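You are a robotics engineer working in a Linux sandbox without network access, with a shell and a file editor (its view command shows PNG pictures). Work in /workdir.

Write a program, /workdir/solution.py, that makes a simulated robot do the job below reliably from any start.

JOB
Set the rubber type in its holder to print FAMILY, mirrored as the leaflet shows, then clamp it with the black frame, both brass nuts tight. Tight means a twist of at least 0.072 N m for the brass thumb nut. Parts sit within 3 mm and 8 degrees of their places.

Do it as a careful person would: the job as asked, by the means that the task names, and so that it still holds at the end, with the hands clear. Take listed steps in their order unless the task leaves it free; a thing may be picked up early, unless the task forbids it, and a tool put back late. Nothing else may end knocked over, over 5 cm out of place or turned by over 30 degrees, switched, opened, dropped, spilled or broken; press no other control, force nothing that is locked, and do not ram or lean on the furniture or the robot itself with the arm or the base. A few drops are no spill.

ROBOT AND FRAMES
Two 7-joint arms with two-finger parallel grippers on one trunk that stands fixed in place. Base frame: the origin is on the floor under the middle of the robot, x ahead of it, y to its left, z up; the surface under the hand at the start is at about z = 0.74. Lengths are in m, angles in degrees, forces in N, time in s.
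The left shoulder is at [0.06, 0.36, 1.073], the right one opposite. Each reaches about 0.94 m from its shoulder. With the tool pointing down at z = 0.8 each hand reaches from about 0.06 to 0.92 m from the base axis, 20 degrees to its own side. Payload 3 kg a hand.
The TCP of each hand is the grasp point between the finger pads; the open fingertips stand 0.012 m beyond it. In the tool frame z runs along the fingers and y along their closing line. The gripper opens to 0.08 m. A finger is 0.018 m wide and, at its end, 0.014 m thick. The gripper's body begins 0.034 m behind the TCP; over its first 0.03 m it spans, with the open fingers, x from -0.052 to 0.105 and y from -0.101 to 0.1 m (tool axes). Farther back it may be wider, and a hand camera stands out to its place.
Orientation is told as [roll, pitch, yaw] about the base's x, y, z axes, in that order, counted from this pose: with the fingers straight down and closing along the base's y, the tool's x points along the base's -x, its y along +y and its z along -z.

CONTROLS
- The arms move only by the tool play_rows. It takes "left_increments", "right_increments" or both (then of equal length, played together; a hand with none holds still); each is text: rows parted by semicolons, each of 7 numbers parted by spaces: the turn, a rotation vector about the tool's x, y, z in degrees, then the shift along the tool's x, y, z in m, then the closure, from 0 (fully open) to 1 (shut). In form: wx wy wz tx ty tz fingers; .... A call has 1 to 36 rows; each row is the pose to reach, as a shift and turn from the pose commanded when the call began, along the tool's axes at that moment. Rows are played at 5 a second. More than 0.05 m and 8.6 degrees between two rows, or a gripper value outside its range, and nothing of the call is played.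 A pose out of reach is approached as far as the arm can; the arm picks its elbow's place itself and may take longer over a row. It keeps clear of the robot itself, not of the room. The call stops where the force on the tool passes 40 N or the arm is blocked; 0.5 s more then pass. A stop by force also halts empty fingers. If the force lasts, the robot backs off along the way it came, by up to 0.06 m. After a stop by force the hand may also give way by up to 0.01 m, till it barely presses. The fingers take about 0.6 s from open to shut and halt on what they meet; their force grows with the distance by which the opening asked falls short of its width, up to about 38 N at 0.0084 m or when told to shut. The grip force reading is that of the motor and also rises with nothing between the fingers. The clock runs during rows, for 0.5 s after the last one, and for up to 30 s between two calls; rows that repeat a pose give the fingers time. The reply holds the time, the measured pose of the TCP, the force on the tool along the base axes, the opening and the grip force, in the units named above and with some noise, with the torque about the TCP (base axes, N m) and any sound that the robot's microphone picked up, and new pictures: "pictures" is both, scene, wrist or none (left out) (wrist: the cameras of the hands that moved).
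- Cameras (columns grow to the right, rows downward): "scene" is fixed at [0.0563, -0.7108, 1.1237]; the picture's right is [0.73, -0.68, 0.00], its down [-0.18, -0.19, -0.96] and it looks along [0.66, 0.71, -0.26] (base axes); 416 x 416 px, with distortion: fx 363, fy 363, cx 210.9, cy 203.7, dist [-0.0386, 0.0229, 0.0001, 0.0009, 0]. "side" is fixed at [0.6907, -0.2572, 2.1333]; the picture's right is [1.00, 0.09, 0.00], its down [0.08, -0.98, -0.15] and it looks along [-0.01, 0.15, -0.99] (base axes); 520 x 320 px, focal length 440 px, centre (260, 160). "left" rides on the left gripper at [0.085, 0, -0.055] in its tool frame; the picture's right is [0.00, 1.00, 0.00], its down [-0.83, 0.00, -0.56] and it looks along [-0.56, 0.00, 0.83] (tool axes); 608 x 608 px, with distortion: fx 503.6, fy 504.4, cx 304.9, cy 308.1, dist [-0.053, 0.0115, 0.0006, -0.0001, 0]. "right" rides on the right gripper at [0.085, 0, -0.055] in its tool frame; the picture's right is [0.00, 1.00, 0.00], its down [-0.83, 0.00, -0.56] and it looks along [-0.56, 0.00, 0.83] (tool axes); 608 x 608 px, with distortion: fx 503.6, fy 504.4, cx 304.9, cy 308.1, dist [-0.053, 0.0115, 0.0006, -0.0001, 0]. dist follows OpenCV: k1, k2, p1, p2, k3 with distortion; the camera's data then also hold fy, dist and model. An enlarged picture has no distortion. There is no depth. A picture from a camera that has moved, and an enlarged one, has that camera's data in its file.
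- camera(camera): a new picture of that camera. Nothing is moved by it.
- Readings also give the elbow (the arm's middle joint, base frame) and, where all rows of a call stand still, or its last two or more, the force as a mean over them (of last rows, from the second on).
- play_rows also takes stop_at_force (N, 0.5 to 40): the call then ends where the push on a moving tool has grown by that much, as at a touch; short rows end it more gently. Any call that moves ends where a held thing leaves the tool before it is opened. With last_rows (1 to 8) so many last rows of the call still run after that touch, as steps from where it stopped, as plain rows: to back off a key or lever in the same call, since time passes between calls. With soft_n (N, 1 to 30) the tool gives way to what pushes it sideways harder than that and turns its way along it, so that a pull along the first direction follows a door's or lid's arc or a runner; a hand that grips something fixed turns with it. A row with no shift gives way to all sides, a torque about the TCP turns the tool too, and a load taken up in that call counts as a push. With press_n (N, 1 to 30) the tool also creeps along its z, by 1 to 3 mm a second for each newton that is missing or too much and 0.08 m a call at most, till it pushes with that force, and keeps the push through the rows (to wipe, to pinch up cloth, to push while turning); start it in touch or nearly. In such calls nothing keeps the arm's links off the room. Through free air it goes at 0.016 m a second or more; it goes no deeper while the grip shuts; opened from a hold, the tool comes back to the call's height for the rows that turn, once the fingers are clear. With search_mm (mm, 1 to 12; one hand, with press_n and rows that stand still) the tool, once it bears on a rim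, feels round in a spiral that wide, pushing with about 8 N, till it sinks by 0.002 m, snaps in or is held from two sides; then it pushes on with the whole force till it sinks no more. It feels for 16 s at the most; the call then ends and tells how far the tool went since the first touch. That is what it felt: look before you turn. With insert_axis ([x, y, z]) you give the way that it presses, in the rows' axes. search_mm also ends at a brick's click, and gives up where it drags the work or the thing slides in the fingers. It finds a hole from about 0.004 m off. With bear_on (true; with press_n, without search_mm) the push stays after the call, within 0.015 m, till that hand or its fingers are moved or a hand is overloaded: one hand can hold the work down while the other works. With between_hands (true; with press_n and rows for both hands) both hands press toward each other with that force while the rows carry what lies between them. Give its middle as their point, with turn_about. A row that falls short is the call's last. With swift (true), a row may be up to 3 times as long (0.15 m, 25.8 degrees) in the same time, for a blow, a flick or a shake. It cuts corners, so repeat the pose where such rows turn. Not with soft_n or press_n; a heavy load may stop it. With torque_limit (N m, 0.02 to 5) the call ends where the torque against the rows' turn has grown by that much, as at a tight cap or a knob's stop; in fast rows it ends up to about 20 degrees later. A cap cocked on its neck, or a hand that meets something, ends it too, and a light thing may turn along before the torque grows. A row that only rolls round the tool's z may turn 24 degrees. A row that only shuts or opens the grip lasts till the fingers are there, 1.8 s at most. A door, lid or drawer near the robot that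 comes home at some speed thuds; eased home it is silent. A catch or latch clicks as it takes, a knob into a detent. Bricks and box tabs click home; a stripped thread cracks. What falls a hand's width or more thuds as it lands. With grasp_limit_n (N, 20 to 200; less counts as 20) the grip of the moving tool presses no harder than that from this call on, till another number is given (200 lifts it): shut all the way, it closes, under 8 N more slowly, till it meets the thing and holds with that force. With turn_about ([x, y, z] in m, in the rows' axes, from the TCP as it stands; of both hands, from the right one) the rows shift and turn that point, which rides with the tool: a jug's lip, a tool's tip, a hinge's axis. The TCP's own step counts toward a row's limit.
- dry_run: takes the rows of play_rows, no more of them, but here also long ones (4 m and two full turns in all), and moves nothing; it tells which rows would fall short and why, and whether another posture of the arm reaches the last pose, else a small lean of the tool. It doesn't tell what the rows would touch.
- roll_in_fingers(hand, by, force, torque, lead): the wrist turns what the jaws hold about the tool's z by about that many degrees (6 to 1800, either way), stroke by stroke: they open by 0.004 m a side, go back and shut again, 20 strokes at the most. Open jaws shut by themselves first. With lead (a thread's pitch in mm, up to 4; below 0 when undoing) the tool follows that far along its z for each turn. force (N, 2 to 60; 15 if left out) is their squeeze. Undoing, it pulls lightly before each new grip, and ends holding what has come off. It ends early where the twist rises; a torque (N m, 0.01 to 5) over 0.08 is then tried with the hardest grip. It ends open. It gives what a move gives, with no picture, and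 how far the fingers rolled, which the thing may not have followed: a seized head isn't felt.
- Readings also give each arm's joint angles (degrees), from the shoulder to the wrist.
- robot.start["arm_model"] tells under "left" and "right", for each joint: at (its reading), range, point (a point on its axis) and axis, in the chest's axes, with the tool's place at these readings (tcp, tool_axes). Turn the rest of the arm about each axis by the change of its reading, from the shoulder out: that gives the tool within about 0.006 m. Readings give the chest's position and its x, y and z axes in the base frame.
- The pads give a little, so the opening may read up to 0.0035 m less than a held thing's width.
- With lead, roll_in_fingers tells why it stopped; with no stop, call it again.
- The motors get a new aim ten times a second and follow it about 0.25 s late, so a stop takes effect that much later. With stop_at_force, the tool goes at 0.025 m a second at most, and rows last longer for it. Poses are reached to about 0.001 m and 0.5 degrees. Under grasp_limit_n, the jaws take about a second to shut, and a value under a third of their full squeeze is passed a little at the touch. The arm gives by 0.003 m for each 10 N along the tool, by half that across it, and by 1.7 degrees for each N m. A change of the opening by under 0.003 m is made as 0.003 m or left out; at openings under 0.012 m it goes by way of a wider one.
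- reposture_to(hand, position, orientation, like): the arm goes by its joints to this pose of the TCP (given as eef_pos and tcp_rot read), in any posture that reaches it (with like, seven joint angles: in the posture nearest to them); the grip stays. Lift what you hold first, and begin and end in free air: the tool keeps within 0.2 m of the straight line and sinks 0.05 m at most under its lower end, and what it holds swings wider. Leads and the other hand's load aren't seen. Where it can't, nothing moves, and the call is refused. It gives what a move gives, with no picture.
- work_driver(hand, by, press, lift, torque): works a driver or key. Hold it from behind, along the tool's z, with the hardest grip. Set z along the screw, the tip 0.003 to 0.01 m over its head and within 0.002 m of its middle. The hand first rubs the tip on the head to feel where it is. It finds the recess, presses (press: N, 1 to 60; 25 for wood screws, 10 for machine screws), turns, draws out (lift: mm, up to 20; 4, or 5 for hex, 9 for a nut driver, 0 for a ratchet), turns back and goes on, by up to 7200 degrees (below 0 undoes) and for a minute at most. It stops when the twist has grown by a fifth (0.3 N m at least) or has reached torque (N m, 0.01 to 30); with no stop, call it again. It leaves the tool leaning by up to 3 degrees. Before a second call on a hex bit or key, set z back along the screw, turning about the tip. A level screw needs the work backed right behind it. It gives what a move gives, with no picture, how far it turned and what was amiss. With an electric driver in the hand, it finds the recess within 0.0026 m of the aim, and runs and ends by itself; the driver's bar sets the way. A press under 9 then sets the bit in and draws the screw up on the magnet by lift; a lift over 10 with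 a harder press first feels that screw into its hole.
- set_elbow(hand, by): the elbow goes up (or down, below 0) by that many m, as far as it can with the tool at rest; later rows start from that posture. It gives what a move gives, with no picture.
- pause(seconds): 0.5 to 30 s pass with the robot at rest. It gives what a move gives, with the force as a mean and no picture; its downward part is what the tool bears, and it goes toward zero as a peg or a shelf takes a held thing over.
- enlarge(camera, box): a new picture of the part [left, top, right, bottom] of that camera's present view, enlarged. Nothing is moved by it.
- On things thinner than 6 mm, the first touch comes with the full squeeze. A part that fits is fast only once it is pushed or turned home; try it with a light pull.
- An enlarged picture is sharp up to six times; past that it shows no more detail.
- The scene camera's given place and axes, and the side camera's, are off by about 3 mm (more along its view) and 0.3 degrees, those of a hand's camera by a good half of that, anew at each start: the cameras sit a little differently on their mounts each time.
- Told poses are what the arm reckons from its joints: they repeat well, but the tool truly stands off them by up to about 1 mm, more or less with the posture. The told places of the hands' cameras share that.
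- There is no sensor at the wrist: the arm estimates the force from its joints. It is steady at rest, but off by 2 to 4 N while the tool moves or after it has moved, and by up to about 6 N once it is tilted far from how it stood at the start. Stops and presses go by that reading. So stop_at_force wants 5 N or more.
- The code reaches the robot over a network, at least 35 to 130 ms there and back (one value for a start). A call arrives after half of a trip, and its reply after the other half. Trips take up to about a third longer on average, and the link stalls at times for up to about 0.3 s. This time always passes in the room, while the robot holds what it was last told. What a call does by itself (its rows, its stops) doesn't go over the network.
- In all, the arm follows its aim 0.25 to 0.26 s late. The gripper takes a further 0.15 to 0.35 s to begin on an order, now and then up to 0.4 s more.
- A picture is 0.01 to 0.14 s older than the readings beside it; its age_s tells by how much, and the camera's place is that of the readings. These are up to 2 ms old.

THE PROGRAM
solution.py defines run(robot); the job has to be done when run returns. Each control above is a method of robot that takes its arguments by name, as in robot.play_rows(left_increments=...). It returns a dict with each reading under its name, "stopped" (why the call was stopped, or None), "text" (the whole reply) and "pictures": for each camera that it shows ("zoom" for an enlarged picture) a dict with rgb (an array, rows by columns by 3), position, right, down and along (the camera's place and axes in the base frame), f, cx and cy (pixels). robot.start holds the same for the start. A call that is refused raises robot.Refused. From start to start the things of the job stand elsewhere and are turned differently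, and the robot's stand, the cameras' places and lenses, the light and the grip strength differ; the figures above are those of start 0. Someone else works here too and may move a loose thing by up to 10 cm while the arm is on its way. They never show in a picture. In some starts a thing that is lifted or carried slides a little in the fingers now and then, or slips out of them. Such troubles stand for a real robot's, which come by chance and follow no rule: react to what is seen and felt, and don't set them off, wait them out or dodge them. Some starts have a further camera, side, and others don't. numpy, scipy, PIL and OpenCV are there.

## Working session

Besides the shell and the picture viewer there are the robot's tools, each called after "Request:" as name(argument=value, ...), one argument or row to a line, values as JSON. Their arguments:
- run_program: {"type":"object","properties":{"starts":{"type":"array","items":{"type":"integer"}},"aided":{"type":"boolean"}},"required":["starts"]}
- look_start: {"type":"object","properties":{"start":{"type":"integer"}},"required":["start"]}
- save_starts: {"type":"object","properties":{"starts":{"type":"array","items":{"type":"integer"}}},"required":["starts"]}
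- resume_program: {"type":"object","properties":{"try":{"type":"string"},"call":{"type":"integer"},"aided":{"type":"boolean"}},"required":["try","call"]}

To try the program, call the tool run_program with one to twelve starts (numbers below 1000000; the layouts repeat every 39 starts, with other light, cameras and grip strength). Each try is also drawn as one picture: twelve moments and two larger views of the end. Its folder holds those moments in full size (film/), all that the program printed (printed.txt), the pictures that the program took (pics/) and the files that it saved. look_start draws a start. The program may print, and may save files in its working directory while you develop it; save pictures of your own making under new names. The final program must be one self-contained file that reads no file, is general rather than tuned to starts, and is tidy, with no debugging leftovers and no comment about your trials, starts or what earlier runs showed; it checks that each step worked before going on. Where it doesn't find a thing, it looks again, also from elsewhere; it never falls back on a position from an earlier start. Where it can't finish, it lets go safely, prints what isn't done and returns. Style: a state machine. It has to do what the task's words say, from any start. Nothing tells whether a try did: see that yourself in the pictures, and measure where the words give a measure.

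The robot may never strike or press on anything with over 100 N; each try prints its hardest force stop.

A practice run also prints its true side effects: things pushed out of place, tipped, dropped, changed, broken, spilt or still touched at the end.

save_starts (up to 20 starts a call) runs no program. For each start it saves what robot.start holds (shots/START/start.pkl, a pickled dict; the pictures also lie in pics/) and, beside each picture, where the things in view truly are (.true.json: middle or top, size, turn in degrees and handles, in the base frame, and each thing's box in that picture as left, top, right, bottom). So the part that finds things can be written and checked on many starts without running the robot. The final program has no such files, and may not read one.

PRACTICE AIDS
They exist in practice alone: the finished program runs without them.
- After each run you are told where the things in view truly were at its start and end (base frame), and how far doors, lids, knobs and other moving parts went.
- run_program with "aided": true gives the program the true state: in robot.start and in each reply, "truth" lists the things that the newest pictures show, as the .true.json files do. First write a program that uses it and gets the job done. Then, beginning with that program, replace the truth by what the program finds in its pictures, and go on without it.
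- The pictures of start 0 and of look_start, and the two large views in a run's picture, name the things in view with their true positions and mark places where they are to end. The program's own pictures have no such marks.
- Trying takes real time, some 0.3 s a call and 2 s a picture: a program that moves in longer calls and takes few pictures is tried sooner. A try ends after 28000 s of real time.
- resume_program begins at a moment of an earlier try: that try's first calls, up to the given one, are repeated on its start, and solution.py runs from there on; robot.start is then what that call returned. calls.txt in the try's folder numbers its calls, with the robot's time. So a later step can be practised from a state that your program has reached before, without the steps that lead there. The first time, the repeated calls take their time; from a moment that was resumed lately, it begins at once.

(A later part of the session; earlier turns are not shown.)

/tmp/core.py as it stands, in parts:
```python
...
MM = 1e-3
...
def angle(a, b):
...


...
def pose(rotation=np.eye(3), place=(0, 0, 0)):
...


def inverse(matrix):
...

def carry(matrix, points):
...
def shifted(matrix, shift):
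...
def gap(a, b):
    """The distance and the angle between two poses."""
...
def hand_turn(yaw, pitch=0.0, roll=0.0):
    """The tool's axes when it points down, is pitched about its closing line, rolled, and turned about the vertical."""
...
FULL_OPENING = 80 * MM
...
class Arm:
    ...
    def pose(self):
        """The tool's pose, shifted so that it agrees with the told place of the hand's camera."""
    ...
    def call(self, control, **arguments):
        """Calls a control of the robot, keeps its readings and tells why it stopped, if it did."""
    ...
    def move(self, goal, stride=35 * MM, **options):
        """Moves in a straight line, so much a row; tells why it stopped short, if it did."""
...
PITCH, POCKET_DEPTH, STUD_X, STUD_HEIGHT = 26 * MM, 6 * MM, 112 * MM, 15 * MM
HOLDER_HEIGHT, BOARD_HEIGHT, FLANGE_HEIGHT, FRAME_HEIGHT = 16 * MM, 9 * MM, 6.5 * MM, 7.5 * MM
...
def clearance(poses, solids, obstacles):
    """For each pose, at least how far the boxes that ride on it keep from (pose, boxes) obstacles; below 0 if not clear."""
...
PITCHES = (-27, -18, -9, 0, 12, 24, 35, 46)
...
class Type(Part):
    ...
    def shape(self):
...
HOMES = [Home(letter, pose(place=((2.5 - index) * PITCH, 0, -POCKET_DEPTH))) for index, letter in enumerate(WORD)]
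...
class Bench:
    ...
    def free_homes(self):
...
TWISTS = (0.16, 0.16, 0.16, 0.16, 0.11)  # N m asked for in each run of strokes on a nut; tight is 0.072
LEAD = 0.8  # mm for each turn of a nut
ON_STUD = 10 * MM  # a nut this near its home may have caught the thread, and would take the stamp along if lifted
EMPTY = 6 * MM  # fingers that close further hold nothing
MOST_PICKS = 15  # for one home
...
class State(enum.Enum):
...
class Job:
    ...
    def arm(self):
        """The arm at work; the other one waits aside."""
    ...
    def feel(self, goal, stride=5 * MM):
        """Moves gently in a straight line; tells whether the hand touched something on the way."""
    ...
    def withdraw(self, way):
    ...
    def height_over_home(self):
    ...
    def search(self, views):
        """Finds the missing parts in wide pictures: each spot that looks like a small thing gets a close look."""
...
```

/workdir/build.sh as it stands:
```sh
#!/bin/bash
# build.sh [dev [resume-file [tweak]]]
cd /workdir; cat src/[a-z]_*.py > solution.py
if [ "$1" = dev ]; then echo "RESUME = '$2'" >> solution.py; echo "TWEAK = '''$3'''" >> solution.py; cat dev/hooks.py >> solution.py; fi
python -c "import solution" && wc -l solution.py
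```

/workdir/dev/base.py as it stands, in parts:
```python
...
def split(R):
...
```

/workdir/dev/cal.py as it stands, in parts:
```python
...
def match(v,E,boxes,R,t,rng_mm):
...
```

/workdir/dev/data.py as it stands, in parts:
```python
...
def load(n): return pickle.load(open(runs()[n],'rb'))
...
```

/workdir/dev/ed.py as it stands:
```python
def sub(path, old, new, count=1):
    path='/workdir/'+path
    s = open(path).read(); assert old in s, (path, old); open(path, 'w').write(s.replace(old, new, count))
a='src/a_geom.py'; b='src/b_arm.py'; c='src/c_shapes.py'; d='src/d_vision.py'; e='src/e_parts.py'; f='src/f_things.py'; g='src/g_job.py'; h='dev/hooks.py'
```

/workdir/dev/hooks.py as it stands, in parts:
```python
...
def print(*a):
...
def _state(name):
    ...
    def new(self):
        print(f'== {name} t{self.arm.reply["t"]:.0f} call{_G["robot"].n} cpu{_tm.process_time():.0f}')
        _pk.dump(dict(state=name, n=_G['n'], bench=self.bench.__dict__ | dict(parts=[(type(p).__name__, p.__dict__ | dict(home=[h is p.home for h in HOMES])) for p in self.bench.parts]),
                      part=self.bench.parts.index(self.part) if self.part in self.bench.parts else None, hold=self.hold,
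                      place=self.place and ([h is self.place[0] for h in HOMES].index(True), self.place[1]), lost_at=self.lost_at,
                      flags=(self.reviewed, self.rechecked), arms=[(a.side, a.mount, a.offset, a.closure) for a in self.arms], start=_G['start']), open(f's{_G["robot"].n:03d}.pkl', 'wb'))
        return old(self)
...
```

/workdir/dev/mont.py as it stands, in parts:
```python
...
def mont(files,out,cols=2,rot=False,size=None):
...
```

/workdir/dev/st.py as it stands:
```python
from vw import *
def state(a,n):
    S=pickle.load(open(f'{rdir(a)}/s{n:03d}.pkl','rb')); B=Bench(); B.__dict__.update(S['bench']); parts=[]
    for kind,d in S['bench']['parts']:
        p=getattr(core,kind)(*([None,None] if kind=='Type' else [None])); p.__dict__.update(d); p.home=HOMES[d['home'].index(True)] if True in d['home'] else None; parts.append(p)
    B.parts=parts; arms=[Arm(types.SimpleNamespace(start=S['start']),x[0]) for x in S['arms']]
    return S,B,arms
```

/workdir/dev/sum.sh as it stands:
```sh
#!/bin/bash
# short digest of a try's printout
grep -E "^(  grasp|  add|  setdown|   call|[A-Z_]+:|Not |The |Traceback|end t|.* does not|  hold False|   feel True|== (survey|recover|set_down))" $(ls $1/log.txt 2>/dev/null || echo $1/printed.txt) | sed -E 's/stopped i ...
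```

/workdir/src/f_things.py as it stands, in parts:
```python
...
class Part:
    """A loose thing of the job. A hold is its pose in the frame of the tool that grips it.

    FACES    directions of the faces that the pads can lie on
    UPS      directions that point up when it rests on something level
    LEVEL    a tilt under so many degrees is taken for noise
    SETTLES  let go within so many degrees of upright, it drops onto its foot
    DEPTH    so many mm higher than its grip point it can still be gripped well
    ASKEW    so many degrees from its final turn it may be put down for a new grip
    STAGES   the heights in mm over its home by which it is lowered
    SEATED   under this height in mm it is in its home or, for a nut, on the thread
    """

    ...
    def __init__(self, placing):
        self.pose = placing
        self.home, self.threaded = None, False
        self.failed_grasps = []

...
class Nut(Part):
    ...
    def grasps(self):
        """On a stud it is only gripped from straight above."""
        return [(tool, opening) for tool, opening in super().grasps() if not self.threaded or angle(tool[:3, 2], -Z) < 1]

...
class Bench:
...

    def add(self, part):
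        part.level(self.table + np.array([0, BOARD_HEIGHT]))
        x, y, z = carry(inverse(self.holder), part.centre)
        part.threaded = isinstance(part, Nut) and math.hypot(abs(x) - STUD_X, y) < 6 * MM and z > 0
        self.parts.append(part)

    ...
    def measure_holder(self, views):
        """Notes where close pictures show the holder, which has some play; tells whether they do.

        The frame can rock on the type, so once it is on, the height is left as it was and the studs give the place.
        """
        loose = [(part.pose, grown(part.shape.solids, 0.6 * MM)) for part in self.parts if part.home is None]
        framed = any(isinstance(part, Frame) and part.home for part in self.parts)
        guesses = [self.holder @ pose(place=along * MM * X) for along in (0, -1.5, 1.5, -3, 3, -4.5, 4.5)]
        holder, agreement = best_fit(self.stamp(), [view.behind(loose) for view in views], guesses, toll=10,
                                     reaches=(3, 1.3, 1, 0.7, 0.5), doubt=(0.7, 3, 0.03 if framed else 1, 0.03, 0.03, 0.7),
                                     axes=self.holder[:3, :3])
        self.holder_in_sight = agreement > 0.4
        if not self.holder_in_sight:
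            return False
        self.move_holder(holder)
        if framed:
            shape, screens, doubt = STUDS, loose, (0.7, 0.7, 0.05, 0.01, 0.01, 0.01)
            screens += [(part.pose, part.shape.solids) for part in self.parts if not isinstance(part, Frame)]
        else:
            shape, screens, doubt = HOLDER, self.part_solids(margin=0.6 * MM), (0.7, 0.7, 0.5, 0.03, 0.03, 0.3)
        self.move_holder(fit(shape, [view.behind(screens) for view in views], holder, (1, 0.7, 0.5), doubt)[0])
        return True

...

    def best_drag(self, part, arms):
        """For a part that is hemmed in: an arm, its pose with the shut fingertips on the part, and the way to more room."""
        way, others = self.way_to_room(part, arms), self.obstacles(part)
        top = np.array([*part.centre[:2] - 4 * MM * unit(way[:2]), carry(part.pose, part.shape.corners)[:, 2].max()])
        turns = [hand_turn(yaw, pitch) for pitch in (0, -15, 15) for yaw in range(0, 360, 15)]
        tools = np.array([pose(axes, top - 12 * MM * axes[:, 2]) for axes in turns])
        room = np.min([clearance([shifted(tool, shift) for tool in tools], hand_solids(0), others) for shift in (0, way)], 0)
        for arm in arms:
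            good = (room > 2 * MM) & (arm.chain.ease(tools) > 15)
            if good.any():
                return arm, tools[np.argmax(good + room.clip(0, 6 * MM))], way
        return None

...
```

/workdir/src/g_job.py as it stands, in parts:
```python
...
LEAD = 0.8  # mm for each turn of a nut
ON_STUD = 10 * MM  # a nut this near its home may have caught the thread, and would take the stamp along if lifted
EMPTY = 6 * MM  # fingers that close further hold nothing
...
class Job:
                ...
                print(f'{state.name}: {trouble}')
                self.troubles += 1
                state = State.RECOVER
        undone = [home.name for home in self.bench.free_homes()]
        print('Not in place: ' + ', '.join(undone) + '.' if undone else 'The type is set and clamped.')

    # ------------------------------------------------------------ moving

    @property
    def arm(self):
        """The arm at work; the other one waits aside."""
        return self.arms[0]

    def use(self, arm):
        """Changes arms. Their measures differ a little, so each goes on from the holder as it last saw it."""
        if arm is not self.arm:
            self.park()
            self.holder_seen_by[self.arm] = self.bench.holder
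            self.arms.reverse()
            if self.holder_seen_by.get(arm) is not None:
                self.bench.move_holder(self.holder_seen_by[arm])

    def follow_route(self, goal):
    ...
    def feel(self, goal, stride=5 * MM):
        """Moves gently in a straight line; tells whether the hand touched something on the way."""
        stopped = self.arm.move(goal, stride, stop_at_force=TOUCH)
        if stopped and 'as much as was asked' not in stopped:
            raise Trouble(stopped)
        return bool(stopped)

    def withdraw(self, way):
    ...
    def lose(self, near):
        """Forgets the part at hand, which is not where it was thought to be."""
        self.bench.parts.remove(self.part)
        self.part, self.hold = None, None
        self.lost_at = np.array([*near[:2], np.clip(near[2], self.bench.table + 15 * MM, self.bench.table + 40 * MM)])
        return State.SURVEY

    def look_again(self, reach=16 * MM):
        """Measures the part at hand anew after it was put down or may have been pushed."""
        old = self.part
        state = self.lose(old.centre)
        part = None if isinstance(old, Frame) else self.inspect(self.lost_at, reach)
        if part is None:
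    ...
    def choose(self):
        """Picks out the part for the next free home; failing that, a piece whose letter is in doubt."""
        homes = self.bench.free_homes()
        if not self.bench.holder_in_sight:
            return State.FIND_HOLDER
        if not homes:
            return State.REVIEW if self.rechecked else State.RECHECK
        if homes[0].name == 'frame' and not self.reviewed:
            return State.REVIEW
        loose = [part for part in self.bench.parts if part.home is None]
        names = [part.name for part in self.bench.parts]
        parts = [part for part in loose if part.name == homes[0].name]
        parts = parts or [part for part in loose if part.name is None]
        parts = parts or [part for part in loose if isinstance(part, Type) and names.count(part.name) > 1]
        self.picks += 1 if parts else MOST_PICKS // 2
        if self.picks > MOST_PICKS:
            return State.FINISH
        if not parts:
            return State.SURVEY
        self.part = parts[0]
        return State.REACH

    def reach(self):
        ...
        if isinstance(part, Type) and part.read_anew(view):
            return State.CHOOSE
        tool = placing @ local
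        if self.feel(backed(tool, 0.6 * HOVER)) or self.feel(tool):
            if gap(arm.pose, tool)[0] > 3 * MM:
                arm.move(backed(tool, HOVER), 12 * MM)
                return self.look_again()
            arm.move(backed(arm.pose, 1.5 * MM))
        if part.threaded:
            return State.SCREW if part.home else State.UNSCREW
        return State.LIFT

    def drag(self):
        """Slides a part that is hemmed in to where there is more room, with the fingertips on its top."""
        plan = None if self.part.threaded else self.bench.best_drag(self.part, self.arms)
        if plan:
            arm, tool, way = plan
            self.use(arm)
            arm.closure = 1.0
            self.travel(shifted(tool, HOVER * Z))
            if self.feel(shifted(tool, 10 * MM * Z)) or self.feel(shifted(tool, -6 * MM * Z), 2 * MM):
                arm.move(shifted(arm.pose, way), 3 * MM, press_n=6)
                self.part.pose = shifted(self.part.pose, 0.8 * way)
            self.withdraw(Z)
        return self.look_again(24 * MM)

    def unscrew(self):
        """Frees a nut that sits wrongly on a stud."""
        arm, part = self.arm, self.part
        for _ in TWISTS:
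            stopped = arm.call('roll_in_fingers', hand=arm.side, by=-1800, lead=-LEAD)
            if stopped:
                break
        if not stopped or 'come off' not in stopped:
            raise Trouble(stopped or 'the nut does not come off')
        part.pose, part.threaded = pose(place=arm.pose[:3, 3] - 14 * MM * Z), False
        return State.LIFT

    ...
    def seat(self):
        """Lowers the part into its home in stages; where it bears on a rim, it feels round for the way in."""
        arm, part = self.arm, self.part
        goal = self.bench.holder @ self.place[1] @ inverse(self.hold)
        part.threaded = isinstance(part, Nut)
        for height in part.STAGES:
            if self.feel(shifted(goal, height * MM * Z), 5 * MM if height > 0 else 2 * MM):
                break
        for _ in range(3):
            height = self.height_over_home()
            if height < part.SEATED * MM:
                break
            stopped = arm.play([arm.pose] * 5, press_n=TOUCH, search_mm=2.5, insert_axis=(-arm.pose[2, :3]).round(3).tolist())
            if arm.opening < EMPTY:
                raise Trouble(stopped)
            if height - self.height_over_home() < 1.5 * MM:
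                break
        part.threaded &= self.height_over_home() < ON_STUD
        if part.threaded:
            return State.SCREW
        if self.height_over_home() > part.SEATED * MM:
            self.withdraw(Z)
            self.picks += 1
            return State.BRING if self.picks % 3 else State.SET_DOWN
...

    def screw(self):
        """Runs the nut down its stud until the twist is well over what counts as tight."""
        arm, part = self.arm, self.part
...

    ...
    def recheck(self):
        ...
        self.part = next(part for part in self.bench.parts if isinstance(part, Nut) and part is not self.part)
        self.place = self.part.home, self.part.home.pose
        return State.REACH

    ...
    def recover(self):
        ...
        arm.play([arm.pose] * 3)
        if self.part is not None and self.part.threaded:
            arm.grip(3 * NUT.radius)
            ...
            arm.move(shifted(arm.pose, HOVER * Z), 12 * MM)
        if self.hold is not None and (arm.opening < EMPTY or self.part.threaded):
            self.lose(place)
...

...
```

```bash
cd /workdir/dev; cat > e43.py <<'EOF'
from ed import *
sub(f, """        turns = [hand_turn(yaw, pitch) for pitch in (0, -15, 15) for yaw in range(0, 360, 15)]
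        tools = np.array([pose(axes, top - 12 * MM * axes[:, 2]) for axes in turns])
""", """        turns = [hand_turn(yaw, pitch) for pitch in sorted(PITCHES, key=abs) for yaw in range(0, 360, 15)]
        tools = np.array([pose(axes, top - axes @ [-9 * np.sign(axes[2, 0].round(2)), 0, 12] * MM) for axes in turns])
""")
sub(f, """    def best_drag(self, part, arms):""", '''    def neighbour(self, part):
        """The nearest loose thing, if it is near enough to be in the way of the fingers."""
        rooms = {other: clearance(part.pose[None], part.shape.solids, [(other.pose, other.shape.solids)])[0]
                 for other in self.parts if other is not part and other.home is None}
        return min((other for other in rooms if rooms[other] < 45 * MM), key=rooms.get, default=None)

    def best_drag(self, part, arms):''')
sub(g, '''        """Slides a part that is hemmed in to where there is more room, with the fingertips on its top."""
        plan = None if self.part.threaded else self.bench.best_drag(self.part, self.arms)
        if plan:
''', '''        """Slides a part that is hemmed in to where there is more room, with the fingertips on its top.

        Where that can't be done or has not helped, its neighbour is taken away first.
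        """
        plan = None if self.part.threaded else self.bench.best_drag(self.part, self.arms)
        neighbour = self.bench.neighbour(self.part)
        if neighbour and self.picks < MOST_PICKS and (plan is None or self.picks % 3 == 0):
            self.part, self.picks = neighbour, self.picks + 1
            return State.REACH
        if plan:
''')
sub(g, "arm.move(shifted(arm.pose, way), 3 * MM, press_n=6)", "arm.move(shifted(arm.pose, way), 3 * MM, press_n=6, insert_axis=arm.down)")
sub(g, "insert_axis=(-arm.pose[2, :3]).round(3).tolist())", "insert_axis=arm.down)")
sub(b, '''    @property
    def strain(self):''', '''    @property
    def down(self):
        """The way straight down, in the tool's axes."""
        return (-self.pose[2, :3]).round(3).tolist()

    @property
    def strain(self):''')
EOF
python e43.py; cd ..; ./build.sh dev /workdir/runs/029_start111/s059.pkl; cd dev; cat > t111.py <<'EOF'
from st import *
S,B,arms=state('29:111',59)
np.set_printoptions(suppress=True,linewidth=200)
p=B.parts[S['part']]
old=B.best_grasp
def bg(p,a):
    g=old(p,a); print((p.centre*1e3).round(0), g and round(g.cost,1)); return g
B.best_grasp=bg
d=B.best_drag(p,arms); print(d and (d[0].side,d[1].round(3),d[2]))
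EOF
head -12 data.py; python t111.py
```

```text
1837 solution.py
import sys,pickle,glob,cv2,numpy as np,time,types
sys.path.insert(0,'/workdir/dev')
from mont import mont
src=''.join(open(f).read() for f in sorted(glob.glob('/workdir/src/[a-z]_*.py')))
open('/tmp/core.py','w').write(src); sys.path.insert(0,'/tmp')
import core
from core import *
def runs():
    out={}
    for f in sorted(glob.glob('/workdir/runs/0*_start*/log.pkl')):
        if 9<=int(f.split("/")[-2][:3])<=10: out[int(f.split('start')[-1].split('/')[0])]=f
    return out
[852.  62. 751.] None
[848.  62. 751.] None
[852.  87. 751.] None
[845.  61. 751.] None
[844.  87. 751.] 15.9
[836.  85. 751.] 12.8
[842.  60. 751.] None
[852. 112. 751.] None
[839.  58. 751.] None
[839. 111. 751.] 14.1
[836.  55. 751.] None
[834.  52. 751.] None
[833.  49. 751.] None
[833.  36. 751.] None
[832.  46. 751.] None
[834.  32. 751.] None
[836.  30. 751.] None
[848.  23. 751.] None
[839.  27. 751.] None
[852.  22. 751.] None
('left', array([[-0.891,  0.   ,  0.454,  0.856],
       [ 0.   ,  1.   ,  0.   ,  0.039],
       [-0.454,  0.   , -0.891,  0.776],
       [ 0.   ,  0.   ,  0.   ,  1.   ]]), array([-0.01539091,  0.04228617,  0.        ]))
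```

Request:
resume_program(
  try="029_start111",
  call=59,
)

```text
start 111: the program ran to its end; ended at 921 s after 233 calls; force stops 0; side effects: none; picture: runs/030_start111/film.png
truly, at the start (base frame, m): rubber type f middle [0.852, 0.041, 0.751], turned -20.0 degrees; rubber type a middle [0.591, -0.044, 0.765], turned -14.0 degrees; rubber type m middle [0.774, 0.327, 0.765], turned -140.0 degrees; rubber type i middle [0.765, -0.165, 0.765], turned 0.0 degrees; rubber type l middle [0.835, 0.338, 0.76], turned -49.0 degrees; rubber type y middle [0.835, -0.003, 0.756], turned -110.0 degrees; black clamp frame middle [0.77, 0.03, 0.753], turned -90.0 degrees; brass thumb nut middle [0.772, 0.188, 0.754], turned -83.0 degrees; brass thumb nut middle [0.726, -0.222, 0.754], turned -157.0 degrees; metal type holder middle [0.665, 0.03, 0.764], turned -90.0 degrees; foam sticker f middle [0.64, -0.473, 0.754], turned -90.0 degrees; foam sticker p middle [0.718, -0.473, 0.754], turned -90.0 degrees; rubber type board middle [0.69, 0.03, 0.748], turned -90.0 degrees; foam sticker r middle [0.796, -0.473, 0.754], turned -90.0 degrees; red foam heart middle [0.637, -0.539, 0.754], turned -90.0 degrees
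truly, at the end (base frame, m): rubber type f middle [0.665, -0.036, 0.774], turned -90.0 degrees; rubber type a middle [0.664, -0.01, 0.774], turned -90.0 degrees; rubber type m middle [0.664, 0.016, 0.774], turned -90.0 degrees; rubber type i middle [0.664, 0.042, 0.774], turned -90.0 degrees; rubber type l middle [0.664, 0.068, 0.774], turned -89.0 degrees; rubber type y middle [0.664, 0.094, 0.774], turned -89.0 degrees; black clamp frame middle [0.664, 0.029, 0.769], turned -90.0 degrees; brass thumb nut middle [0.664, 0.141, 0.778], turned 72.0 degrees; brass thumb nut middle [0.665, -0.083, 0.778], turned 47.0 degrees; foam sticker o middle [0.64, -0.605, 0.754], turned -90.0 degrees; red foam heart middle [0.637, -0.539, 0.754], turned -90.0 degrees; foam sticker n middle [0.718, -0.605, 0.754], turned -90.0 degrees; foam sticker c middle [0.718, -0.539, 0.754], turned -90.0 degrees; foam sticker f middle [0.64, -0.473, 0.754], turned -90.0 degrees; blue foam flower middle [0.796, -0.605, 0.755], turned -90.0 degrees; foam sticker p middle [0.718, -0.473, 0.754], turned -90.0 degrees
The type is set and clamped.
end t 920.9 views 80 troubles 0
```

```bash
cd /workdir; d=runs/$(ls runs | tail -1); echo $d; head -40 $d/log.txt | cut -c1-180; dev/sum.sh $d 150 | grep -v -E 'reposture|setdown'
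```

```text
runs/030_start111
== drag t137 call59 cpu1
  grasp drag ('left', '[0.8555,0.0387,0.7763] y-0 p-27 r0', '[-15.4,42.3,0.]')
== reach t137 call59 cpu10
  grasp Y [0.834,-0.0016,0.7552] tilt0 yaw-110 -> None
== drag t137 call59 cpu10
  grasp drag ('left', '[8.369e-01,7.000e-04,7.853e-01] y150 p24 r0', '[0.,-20.,0.]')
   posture left [0.8368,0.0017,0.8292] y150 p24 r0 [4.,76.,42.,52.,-50.,42.,-168.] ik [24.,67.,0.,55.,4.,34.,-188.] elbow [0.377, 0.2859, 1.0922]
   feel False err[-0.3,1.,0.2] rot[-0.03,0.13,0.16] F[0.8, -1.1, 0.3]
   feel False err[1.1,0.3,4.2] rot[-0.16,0.09,0.12] F[-1.7, -1.2, 6.0]
   posture left [0.7932,0.0268,0.8577] y-35 p-12 r-0 [7.,60.,26.,65.,-26.,48.,0.] ik [24.,56.,0.,66.,3.,46.,-13.] elbow [0.363, 0.283, 1.1669]
   fit identify Y v[28, 29] q0.84 d[0.,0.,-0.1] r[0.,0.2,0.1]
  add Y [0.8341,-0.0017,0.7552] tilt0 yaw-110
== choose t184 call68 cpu29
== reach t184 call68 cpu29
  grasp None [0.8516,0.0424,0.7506] tilt90 yaw71 -> None
== drag t184 call68 cpu29
  grasp drag ('left', '[0.8555,0.0387,0.7763] y-0 p-27 r0', '[-15.4,42.3,0.]')
   feel False err[0.,0.5,-0.3] rot[-0.09,0.,0.15] F[0.2, -0.9, -0.2]
   feel True err[0.3,-0.4,4.5] rot[-0.09,0.,0.15] F[0.9, -1.5, 0.3]
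   fit identify TYPE v[30, 31] q0.90 d[0.,0.,0.] r[0.,0.,0.]
  add None [0.8426,0.0692,0.7506] tilt90 yaw-13
== choose t218 call77 cpu44
== reach t218 call77 cpu44
  grasp None [0.8426,0.0692,0.7506] tilt90 yaw-13 -> left c15.5 [0.847,0.0679,0.7556] y-0 p-18 r0 w46
   fit reach TYPE v[32] q0.86 d[-2.,0.1,-0.5] r[-0.1,0.1,-0.3]
   feel False err[0.3,-0.2,0.] rot[-0.04,-0.28,0.22] F[0.2, -0.6, 0.4]
   feel False err[-0.1,-0.1,0.] rot[-0.13,-0.28,0.19] F[0.8, -0.2, -0.2]
== lift t230 call81 cpu45
== bring t233 call83 cpu45
== set_down t233 call83 cpu45
  setdown [0.4974,0.015,0.7557] y-0 p-18 r0 tilt 90
   fit measure_hold TYPE v[33] q0.95 d[-1.3,0.1,-1.1] r[0.,-0.3,0.]
  hold True None [6.1,0.1,21.2] up [-0.951,0.,0.309] open 0.024
  setdown [0.4987,0.015,0.7567] y-0 p-18 r0 tilt 90
   feel False err[0.3,-0.9,-1.1] rot[0.,-0.31,-0.1] F[0.1, -1.2, -0.5]
   feel False err[0.,0.1,-0.4] rot[0.,-0.31,-0.1] F[0.0, -1.2, 0.3]
   fit identify TYPE v[34, 35] q0.93 d[0.,0.,0.] r[0.,0.,0.]
  add None [0.4935,0.0147,0.7506] tilt90 yaw-59
== choose t249 call93 cpu50
== reach t249 call93 cpu50
  grasp drag ('left', '[0.8555,0.0387,0.7763] y-0 p-27 r0', '[-15.4,42.3,0.]')
  grasp Y [0.834,-0.0016,0.7552] tilt0 yaw-110 -> None
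  grasp drag ('left', '[8.369e-01,7.000e-04,7.853e-01] y150 p24 r0', '[0.,-20.,0.]')
  add Y [0.8341,-0.0017,0.7552] tilt0 yaw-110
  grasp None [0.8516,0.0424,0.7506] tilt90 yaw71 -> None
  grasp drag ('left', '[0.8555,0.0387,0.7763] y-0 p-27 r0', '[-15.4,42.3,0.]')
   feel True err[0.3,-0.4,4.5] F[0.9, -1.5, 0.3]
  add None [0.8426,0.0692,0.7506] tilt90 yaw-13
  grasp None [0.8426,0.0692,0.7506] tilt90 yaw-13 -> left c15.5 [0.847,0.0679,0.7556] y-0 p-18 r0 w46
== set_down t233 call83 cpu45
  add None [0.4935,0.0147,0.7506] tilt90 yaw-59
  grasp None [0.4935,0.0147,0.7506] tilt90 yaw-59 -> left c6.9 [0.4989,0.0146,0.7556] y180 p-18 r0 w36
  grasp F [0.494,0.0148,0.7503] tilt90 yaw-120 -> left c6.9 [0.4995,0.0148,0.7553] y180 p-18 r0 w36
== set_down t270 call101 cpu51
  add F [0.4863,0.0056,0.7552] tilt0 yaw-127
  grasp F [0.4863,0.0056,0.7552] tilt0 yaw-127 -> left c0.0 [0.4863,0.0056,0.7604] y-127 p0 r0 w36
  grasp A [0.5904,-0.0429,0.7642] tilt0 yaw-14 -> left c0.0 [0.5904,-0.0429,0.7694] y-14 p0 r0 w36
  grasp M [0.7732,0.3279,0.7642] tilt0 yaw-140 -> left c0.0 [0.7732,0.3279,0.7694] y-140 p0 r0 w36
  grasp I [0.7632,-0.1651,0.7642] tilt0 yaw0 -> right c0.3 [0.7632,-0.1651,0.7694] y180 p0 r0 w36
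  grasp L [0.8338,0.3386,0.7572] tilt15 yaw-49 -> left c0.7 [0.8355,0.3386,0.7635] y-47 p-0 r-6 w40
  grasp Y [0.8341,-0.0017,0.7552] tilt0 yaw-110 -> left c5.6 [0.8341,-0.0017,0.7634] y160 p35 r0 w31
== set_down t446 call198 cpu66
  add Y [0.4923,0.0149,0.7552] tilt0 yaw-90
  grasp Y [0.4923,0.0149,0.7552] tilt0 yaw-90 -> left c0.0 [0.4923,0.0149,0.7604] y-90 p0 r0 w36
  grasp frame [0.7691,0.0309,0.7524] tilt0 yaw90 -> left c0.1 [0.769,0.0709,0.762] y-90 p-0 r0 w60
  grasp nut [0.7722,0.1888,0.7506] tilt0 yaw57 -> left c4.0 [0.7722,0.1888,0.7626] y160 p0 r0 w31
   call roll_in_fingers  -> None 1110.0 [0.6641,0.1434,0.7911] open 0.0318 F [-0.1, -0.3, 1.1]
   call roll_in_fingers  -> None 900.0 [0.6636,0.1445,0.7915] open 0.0316 F [0.2, -1.4, -0.6]
   call roll_in_fingers  -> TIGHT 149.0 [0.6635,0.144,0.7916] open 0.0316 F [-0.3, -1.2, -0.7]
  grasp nut [0.7247,-0.222,0.7541] tilt0 yaw61 -> right c0.3 [0.7247,-0.222,0.7621] y180 p0 r0 w31
   feel True err[0.1,-0.4,2.4] F[-0.4, -1.4, 0.9]
   call roll_in_fingers  -> None 1030.0 [0.663,-0.0822,0.7876] open 0.0319 F [0.6, -1.7, -0.1]
   call roll_in_fingers  -> None 900.0 [0.6633,-0.0822,0.7856] open 0.0319 F [1.4, -0.2, 1.7]
   call roll_in_fingers  -> TIGHT 224.0 [0.663,-0.0835,0.7856] open 0.0319 F [-0.4, 0.0, 0.5]
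  grasp nut [0.6616,0.1408,0.7784] tilt0 yaw-30 -> right c7.5 [0.6616,0.1408,0.7864] y30 p0 r0 w31
   call roll_in_fingers  -> TIGHT 22.0 [0.6626,0.1411,0.7864] open 0.034 F [-0.1, -1.5, 0.3]
The type is set and clamped.
end t 920.9 views 80 troubles 0
```

```bash
cd /workdir; cat > solution.py <<'EOF'
import cv2, numpy as np
def run(robot):
    r = robot.start
    def show(k, r):
        print(k, r['stopped'], r.get('fingers rolled'), r['right_eef_pos'], r['right_tcp_rot'], r['right_opening'], r['right_force'], r['right_torque'], 't', r['t'])
        p = robot.enlarge(camera='right', box=[200, 0, 410, 210])['pictures']['zoom']['rgb']
        cv2.imwrite(f'z{k:02d}.png', p[..., ::-1])
    show(0, r)
    for k in range(1, 9):
        r = robot.roll_in_fingers(hand='right', by=90, lead=0.8, torque=0.16)
        show(k, r)
        if k == 1: print(r['text'][-600:])
EOF
```

```text
(no output)
```

Request:
resume_program(
  try="029_start109",
  call=310,
)

```text
start 109: the program ran to its end; ended at 926 s after 17 calls; force stops 0; side effects: none; picture: runs/031_start109/film.png
truly, at the start (base frame, m): rubber type f middle [0.755, 0.071, 0.765], turned -56.0 degrees; rubber type a middle [0.784, -0.367, 0.765], turned 91.0 degrees; rubber type m middle [0.715, 0.15, 0.765], turned -126.0 degrees; rubber type i middle [0.889, -0.333, 0.751], turned -138.0 degrees; rubber type l middle [0.643, 0.137, 0.765], turned 180.0 degrees; rubber type y middle [0.775, -0.317, 0.765], turned 82.0 degrees; black clamp frame middle [0.82, -0.12, 0.753], turned -90.0 degrees; brass thumb nut middle [0.883, -0.123, 0.745], turned -178.0 degrees; brass thumb nut middle [0.861, -0.392, 0.754], turned -91.0 degrees; metal type holder middle [0.715, -0.12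, 0.764], turned -90.0 degrees; rubber type board middle [0.74, -0.12, 0.748], turned -90.0 degrees; foam sticker f middle [0.69, -0.623, 0.754], turned -90.0 degrees; foam sticker p middle [0.768, -0.623, 0.754], turned -90.0 degrees
truly, at the end (base frame, m): rubber type f middle [0.715, -0.184, 0.774], turned -90.0 degrees; rubber type a middle [0.715, -0.157, 0.774], turned -89.0 degrees; rubber type m middle [0.715, -0.131, 0.774], turned -90.0 degrees; rubber type i middle [0.715, -0.106, 0.774], turned 90.0 degrees; rubber type l middle [0.715, -0.08, 0.775], turned -90.0 degrees; rubber type y middle [0.715, -0.053, 0.775], turned -90.0 degrees; black clamp frame middle [0.715, -0.119, 0.769], turned -90.0 degrees; brass thumb nut middle [0.715, -0.231, 0.778], turned 92.0 degrees; brass thumb nut middle [0.715, -0.007, 0.782], turned 113.0 degrees; metal type holder middle [0.715, -0.119, 0.764], turned -90.0 degrees; rubber type board middle [0.74, -0.119, 0.748], turned -90.0 degrees; word stamp leaflet middle [1.015, -0.12, 0.873], turned -90.0 degrees
0 stopped in row 3 (right hand): the force on the tool changed by as much as was asked; the commanded pose now lies on the row's line, as far along as the tool got None [0.7134, -0.0087, 0.7913] [0.5, -1.0, 29.4] 0.0211 [-0.1, -0.9, -2.7] [0.2, -0.11, 0.04] t 789.1
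1 None 90.0 [0.7146, -0.0074, 0.7931] [1.0, 0.3, -60.7] 0.0344 [-0.3, -0.8, 1.1] [0.2, 0.04, -0.07] t 796.5
opening: 0.0798
left_gripper_force: 0.1
left_joint angles: [-26.7, 17.4, -1.6, 117.5, 0.4, 45.4, -28.8]
left_elbow: [0.2141, 0.4401, 1.3501]
right_eef_pos: [0.7146, -0.0074, 0.7931]
right_tcp_rot: [1.0, 0.3, -60.7]
right_force: [-0.3, -0.8, 1.1]
right_mean force: [-0.32, -0.65, 1.26]
right_torque: [0.2, 0.04, -0.07]
right_opening: 0.0344
right_gripper_force: 0.1
right_joint angles: [34.7, 55.7, -8.7, 75.1, 10.0, 48.9, 83.9]
right_elbow: [0.3201, -0.196, 1.184]
chest position: [-0.0002, -0.0, 1.0731]
chest axes: [[1.0, 0.0, 0.0], [0.0, 1.0, 0.0], [0.0, 0.0, 1.0]]
fingers rolled: 90.0
strokes: 2
2 None 90.0 [0.7151, -0.0075, 0.7929] [1.0, -0.2, -30.8] 0.034 [-2.0, -0.3, 0.6] [0.21, -0.19, -0.03] t 818.1
3 None 90.0 [0.7152, -0.0073, 0.7925] [1.1, 0.4, -61.0] 0.0333 [-1.3, -1.8, 0.9] [0.36, -0.05, 0.04] t 832.5
4 None 90.0 [0.7152, -0.0072, 0.7921] [0.8, 0.0, -30.9] 0.034 [-1.5, -2.4, 0.3] [0.19, -0.06, -0.05] t 854.1
5 None 90.0 [0.7151, -0.0073, 0.7916] [1.1, 0.3, -60.9] 0.0333 [0.1, -1.8, 0.1] [0.3, -0.05, 0.05] t 868.8
6 None 90.0 [0.7149, -0.0072, 0.7914] [1.1, -0.3, -30.8] 0.034 [-1.2, -1.9, 0.3] [0.33, -0.09, 0.07] t 890.1
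7 None 90.0 [0.7153, -0.0074, 0.7912] [0.8, 0.1, -61.0] 0.0333 [0.1, -2.2, 0.4] [0.34, -0.03, -0.04] t 904.8
8 None 90.0 [0.715, -0.007, 0.7902] [0.2, -0.5, -30.7] 0.034 [0.4, -0.9, 0.7] [0.11, -0.01, 0.07] t 926.0
```

```bash
cd /workdir; d=runs/$(ls runs | tail -1); echo $d; ./build.sh dev; cd dev; python - <<EOF
from mont import mont
import cv2,glob
mont([cv2.resize(cv2.imread(f),(400,400)) for f in sorted(glob.glob('/workdir/$d/z*.png'))],'/tmp/m.png',5)
EOF
```

```text
runs/031_start109
1837 solution.py
```

View /tmp/m.png

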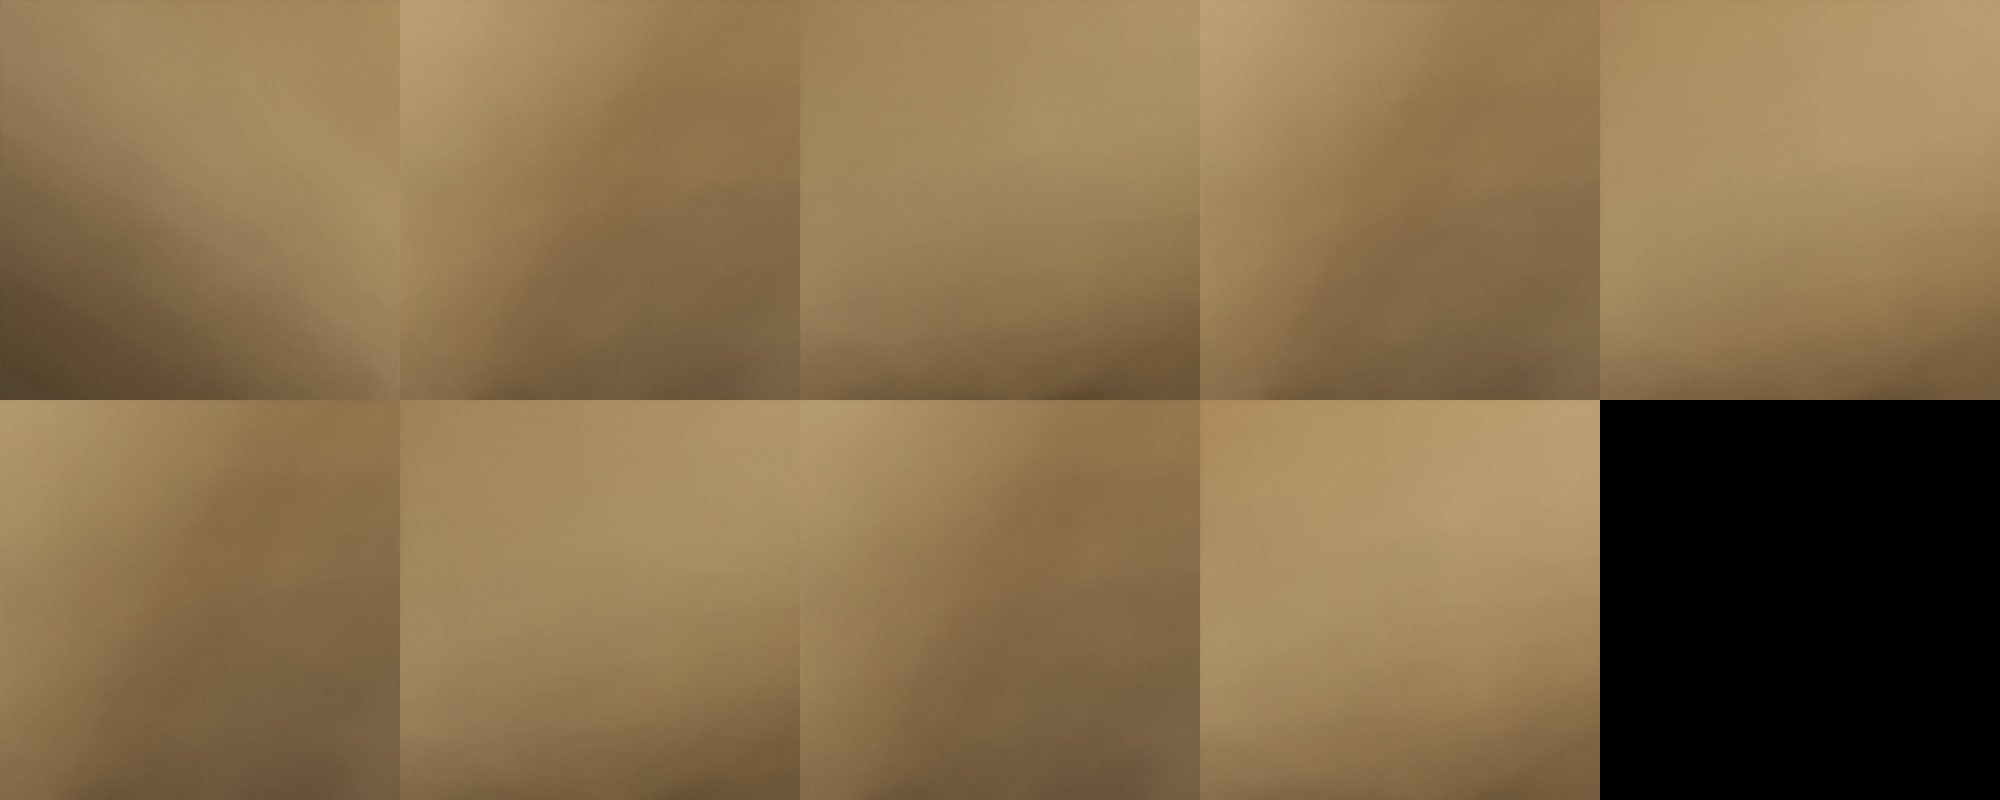

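```bash
cd /workdir/dev; cat > nutoff.py <<'EOF'
from st import *
import re
np.set_printoptions(suppress=True,linewidth=200)
rows=[]
for run in sorted(glob.glob('/workdir/runs/02[4-9]_*')+glob.glob('/workdir/runs/03*')):
    try: L=open(run+'/log.txt').read().split('\n')
    except: continue
    a=run.split('/')[-1][:3]+':'+run.split('start')[-1]
    for i,l in enumerate(L):
        m=re.match(r'== screw t\d+ call(\d+)',l)
        if not m or 'feel True' not in L[i-1]: continue
        S=pickle.load(open(f'{run}/s{int(m[1]):03d}.pkl','rb'))
        if S['state']!='screw' or S['hold'] is None: continue
        home=S['bench']['holder']@S['place'][1]; tool=home@inverse(S['hold'])
        err=eval(re.search(r'err(\[.*?\])',L[i-1])[1])
        ends=[(re.search(r'(\d+)\.0 (\[.*?\])',x)) for x in L[i+1:i+5] if 'roll_in' in x]
        P=np.array([eval(e[2]) for e in ends]); 
        off=tool[:3,:3].T@(P[0]-home[:3,3])*1e3
        z=(P[:,2]-home[2,3])*1e3
        h=S['hold'][:3,3]*1e3
        print(a,S['arms'][0][0][0],'hold',h.round(1),'centred-stud (tool xy)',off[:2].round(1),'touch z',round(err[2]+2+h[2],1),'z',z.round(1),[e[1] for e in ends])
        rows.append([h[0],h[2],*off[:2]])
r=np.array(rows); print(np.median(r,0),r.std(0)); print(np.corrcoef(r.T).round(2))
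EOF
python nutoff.py
```

```text
024:43 r hold [-1.   0.  13.1] centred-stud (tool xy) [-0.2 -0.2] touch z 18.3 z [15.9 14.4 14.2] ['1030', '890', '249']
024:43 r hold [-1.3  0.  13.9] centred-stud (tool xy) [ 0.8 -0.1] touch z 18.8 z [16.9 15.7 15.4] ['1020', '900', '249']
024:45 r hold [ 0.4  0.  13.9] centred-stud (tool xy) [ 0.4 -0.2] touch z 17.9 z [16.1 12.3 12.3] ['1040', '900', '223']
024:51 r hold [-0.8  0.  14.3] centred-stud (tool xy) [ 1.  -0.3] touch z 19.0 z [17.1 16.3 15.5] ['1030', '900', '223']
024:53 r hold [-0.6 -0.  13.6] centred-stud (tool xy) [-0.2 -0.6] touch z 18.0 z [15.8 13.2 12.9] ['1030', '890', '248']
024:53 r hold [-0.2  0.  13.6] centred-stud (tool xy) [-0.2  0.5] touch z 17.5 z [14.6 12.5 12.3] ['1020', '900', '249']
024:58 r hold [-0.3  0.  12.6] centred-stud (tool xy) [ 0.1 -0.6] touch z 16.9 z [14.7 12.6 12.6] ['1030', '900', '256']
024:60 l hold [-1.3 -0.1 14.2] centred-stud (tool xy) [ 0.8 -0.1] touch z 19.5 z [18.3 17.1 17.4] ['1110', '900', '149']
024:62 r hold [-0.1  0.1 13.6] centred-stud (tool xy) [ 0.6 -0.6] touch z 18.4 z [18.4 17.2 16.7] ['1040', '900', '364']
024:77 l hold [-0.7 -0.1 14.3] centred-stud (tool xy) [1.  0.6] touch z 19.4 z [19.1 19.1 19.6] ['1120', '890', '149']
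025:58 l hold [-1.1  0.  14.2] centred-stud (tool xy) [-0.3 -0.3] touch z 18.7 z [17.3 16.2 16. ] ['1110', '900', '148']
028:62 r hold [-0.8  0.  13.9] centred-stud (tool xy) [-0.5 -0.1] touch z 18.7 z [17.  16.7 15.4] ['1010', '900', '249']
029:104 l hold [-0.  -0.1 16.2] centred-stud (tool xy) [ 1.3 -0. ] touch z 19.4 z [16.5 15.7 15.8] ['1110', '900', '149']
029:104 l hold [-1.4  0.1 16.3] centred-stud (tool xy) [-0.1 -0.5] touch z 20.6 z [18.4 17.9 17.5] ['1120', '900', '143']
029:107 l hold [-0.6 -0.1 14.3] centred-stud (tool xy) [ 0.8 -0.4] touch z 18.9 z [17.5 16.2 16.1] ['1120', '900', '156']
029:107 r hold [ 0.7 -0.1 14.2] centred-stud (tool xy) [ 1.1 -0.8] touch z 18.7 z [16.2 13.  12.9] ['1040', '900', '238']
029:109 r hold [ 0.   0.  13.2] centred-stud (tool xy) [-0.1 -0.9] touch z 17.4 z [14.1 12.1 12.4] ['1010', '900', '281']
029:109 r hold [-1.  -0.  13.2] centred-stud (tool xy) [-8.6 -0.7] touch z 17.4 z [23.4] ['470']
029:114 r hold [-0.6  0.  13.5] centred-stud (tool xy) [ 0.9 -0.1] touch z 18.0 z [15.4 12.9 12.5] ['1040', '900', '246']
029:114 l hold [-0.3  0.1 13.6] centred-stud (tool xy) [0.7 0.2] touch z 18.1 z [16.4 15.7 15.3] ['1120', '900', '143']
029:86 r hold [-0.1 -0.  13.2] centred-stud (tool xy) [0.2 0.5] touch z 17.3 z [15.2 14.6 14.6] ['1050', '900', '223']
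029:87 r hold [-0.3  0.1 13.7] centred-stud (tool xy) [ 0.2 -0.7] touch z 18.0 z [16.3 15.7 15.1] ['1040', '900', '223']
029:87 l hold [ 0.3  0.  13.1] centred-stud (tool xy) [1.2 0.9] touch z 17.7 z [13.3 13.6] ['1120', '720']
029:87 l hold [-1.5  0.1 14.6] centred-stud (tool xy) [1.3 0.6] touch z 18.7 z [15.  12.5 12.5] ['1120', '900', '166']
029:91 r hold [-0.8  0.  13.6] centred-stud (tool xy) [-1.8  0.2] touch z 17.8 z [14.3 12.3 12.4] ['1020', '900', '272']
029:91 l hold [-1.2 -0.1 15.7] centred-stud (tool xy) [0.7 0.1] touch z 20.0 z [19.  18.  17.8] ['1120', '900', '149']
029:93 l hold [-0.6 -0.  13.8] centred-stud (tool xy) [-0.3  0.5] touch z 17.9 z [16.  14.8 14. ] ['1120', '900', '150']
029:93 l hold [-0.2  0.1 14.3] centred-stud (tool xy) [-0.5 -0.5] touch z 18.3 z [16.7 15.9 15.6] ['1120', '900', '126']
029:94 l hold [-1.7 -0.1 14.7] centred-stud (tool xy) [-0.3  0.4] touch z 18.7 z [15.4 13.3 12.9] ['1120', '900', '156']
029:94 l hold [-1.6 -0.1 15.2] centred-stud (tool xy) [-0.1 -0.1] touch z 19.2 z [17.8 17.1 17.2] ['1130', '890', '149']
030:111 r hold [ 0.6 -0.  13.1] centred-stud (tool xy) [ 0.1 -0.7] touch z 17.5 z [14.6 12.6 12.6] ['1030', '900', '224']
[-0.60255207 13.8691274   0.23127423 -0.14356496] [0.63048726 0.86344966 1.71463279 0.47410448]
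[[ 1.   -0.42  0.18 -0.21]
 [-0.42  1.    0.23  0.09]
 [ 0.18  0.23  1.    0.23]
 [-0.21  0.09  0.23  1.  ]]
```

```bash
cd /workdir/dev; cat > e44.py <<'EOF'
from ed import *
sub(f, "        self.home, self.threaded = None, False\n", "        self.home = self.stud = None\n")
sub(f, '''A hold is its pose in the frame of the tool that grips it.
''', '''A hold is its pose in the frame of the tool that grips it.

    Its home is set once it has been seen there; a nut's stud is the home whose thread it may have caught.
''')
sub(f, "if not self.threaded or angle(tool[:3, 2], -Z) < 1]", "if not self.stud or angle(tool[:3, 2], -Z) < 1]")
sub(f, '''        x, y, z = carry(inverse(self.holder), part.centre)
        part.threaded = isinstance(part, Nut) and math.hypot(abs(x) - STUD_X, y) < 6 * MM and z > 0
''', '''        for home in self.free_homes():
            x, y, z = carry(inverse(self.holder @ home.pose), part.centre)
            if part.name == home.name == 'nut' and math.hypot(x, y) < 6 * MM and z > -FRAME_HEIGHT:
                part.stud = home
''')
sub(f, '''    def add(self, part):''', '''    @property
    def framed(self):
        return any(isinstance(part, Frame) and part.home for part in self.parts)

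    def add(self, part):''')
sub(f, '''        framed = any(isinstance(part, Frame) and part.home for part in self.parts)
        guesses''', '''        guesses''')
sub(f, "0.03 if framed else 1", "0.03 if self.framed else 1")
sub(f, "        if framed:\n", "        if self.framed:\n")

sub(g, "        return bool(stopped)\n", "        return bool(stopped) or gap(self.arm.pose, goal)[0] > 3 * MM\n")
sub(g, '''        """Picks out the part for the next free home; failing that, a piece whose letter is in doubt."""''',
 '''        """Picks out the part for the next free home, the last handled first; else a piece whose letter is in doubt."""''')
sub(g, "loose = [part for part in self.bench.parts if part.home is None]", "loose = [part for part in self.bench.parts[::-1] if part.home is None]")
sub(g, "parts or [part for part in loose if isinstance(part, Type) and", "parts or [part for part in loose[::-1] if isinstance(part, Type) and")
sub(g, '''        if part.threaded:
            return State.SCREW if part.home else State.UNSCREW
        return State.LIFT
''', '''        if not part.stud:
            return State.LIFT
        sits_well = bench.framed and angle(part.pose[:3, 2], Z) < 5
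        return State.SCREW if part.home or (sits_well and self.picks % 3) else State.UNSCREW
''')
sub(g, "plan = None if self.part.threaded else", "plan = None if self.part.stud else")
sub(g, "part.pose, part.threaded = pose(place=arm.pose[:3, 3] - 14 * MM * Z), False", "part.pose, part.stud = pose(place=arm.pose[:3, 3] - NUT_GRIP * Z), None")
sub(g, "        part.threaded = isinstance(part, Nut)\n", "        part.stud = self.place[0] if isinstance(part, Nut) else None\n")
sub(g, '''        part.threaded &= self.height_over_home() < ON_STUD
        if part.threaded:
            return State.SCREW
''', '''        if part.stud and self.height_over_home() < ON_STUD:
            return State.SCREW
        part.stud = None
''')
sub(g, '''        self.hold = None
        part.pose = self.bench.holder @ self.place[1]
        for torque in TWISTS:
            stopped = arm.call('roll_in_fingers', hand=arm.side, by=1800, lead=LEAD, torque=torque)
            if stopped:
                break
        arm.closure = 1 - arm.opening / FULL_OPENING
        self.withdraw(Z)
''', '''        self.hold, self.place = None, (part.stud, part.stud.pose)
        part.pose = self.bench.holder @ part.stud.pose
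        for torque in TWISTS:
            stopped = arm.call('roll_in_fingers', hand=arm.side, by=1800, lead=LEAD, torque=torque)
            arm.closure = 1 - arm.opening / FULL_OPENING
            if stopped:
                break
            self.feel(shifted(arm.pose, (part.pose[2, 3] + NUT_GRIP + MM - arm.pose[2, 3]) * Z))
        self.withdraw(Z)
''')
sub(g, '''"""Runs the nut down its stud until the twist is well over what counts as tight."""''', '''"""Runs the nut down its stud, the fingers kept level with it, until the twist is well over what counts as tight."""''')
sub(g, "ON_STUD = 10 * MM", "NUT_GRIP = 14.5 * MM  # from a nut's foot up to the TCP\nON_STUD = 10 * MM")
sub(g, "        self.place = self.part.home, self.part.home.pose\n", "")
sub(g, "self.part is not None and self.part.threaded:", "self.part is not None and self.part.stud:")
sub(g, "(arm.opening < EMPTY or self.part.threaded)", "(arm.opening < EMPTY or self.part.stud)")
sub(h, "dict(home=[h is p.home for h in HOMES]))", "dict(home=[h is p.home for h in HOMES], stud=[h is p.stud for h in HOMES]))")
sub(h, "else None; parts.append(p)", "else None; p.stud = HOMES[d['stud'].index(True)] if True in d.get('stud', []) else p.home if kind == 'Nut' else None; parts.append(p)")
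sub('dev/st.py', "else None; parts.append(p)", "else None; p.stud = HOMES[d['stud'].index(True)] if True in d.get('stud', []) else p.home if kind == 'Nut' else None; parts.append(p)")
EOF
python e44.py; cd ..; grep -n threaded src/*.py; ./build.sh dev
```

```text
1846 solution.py
```

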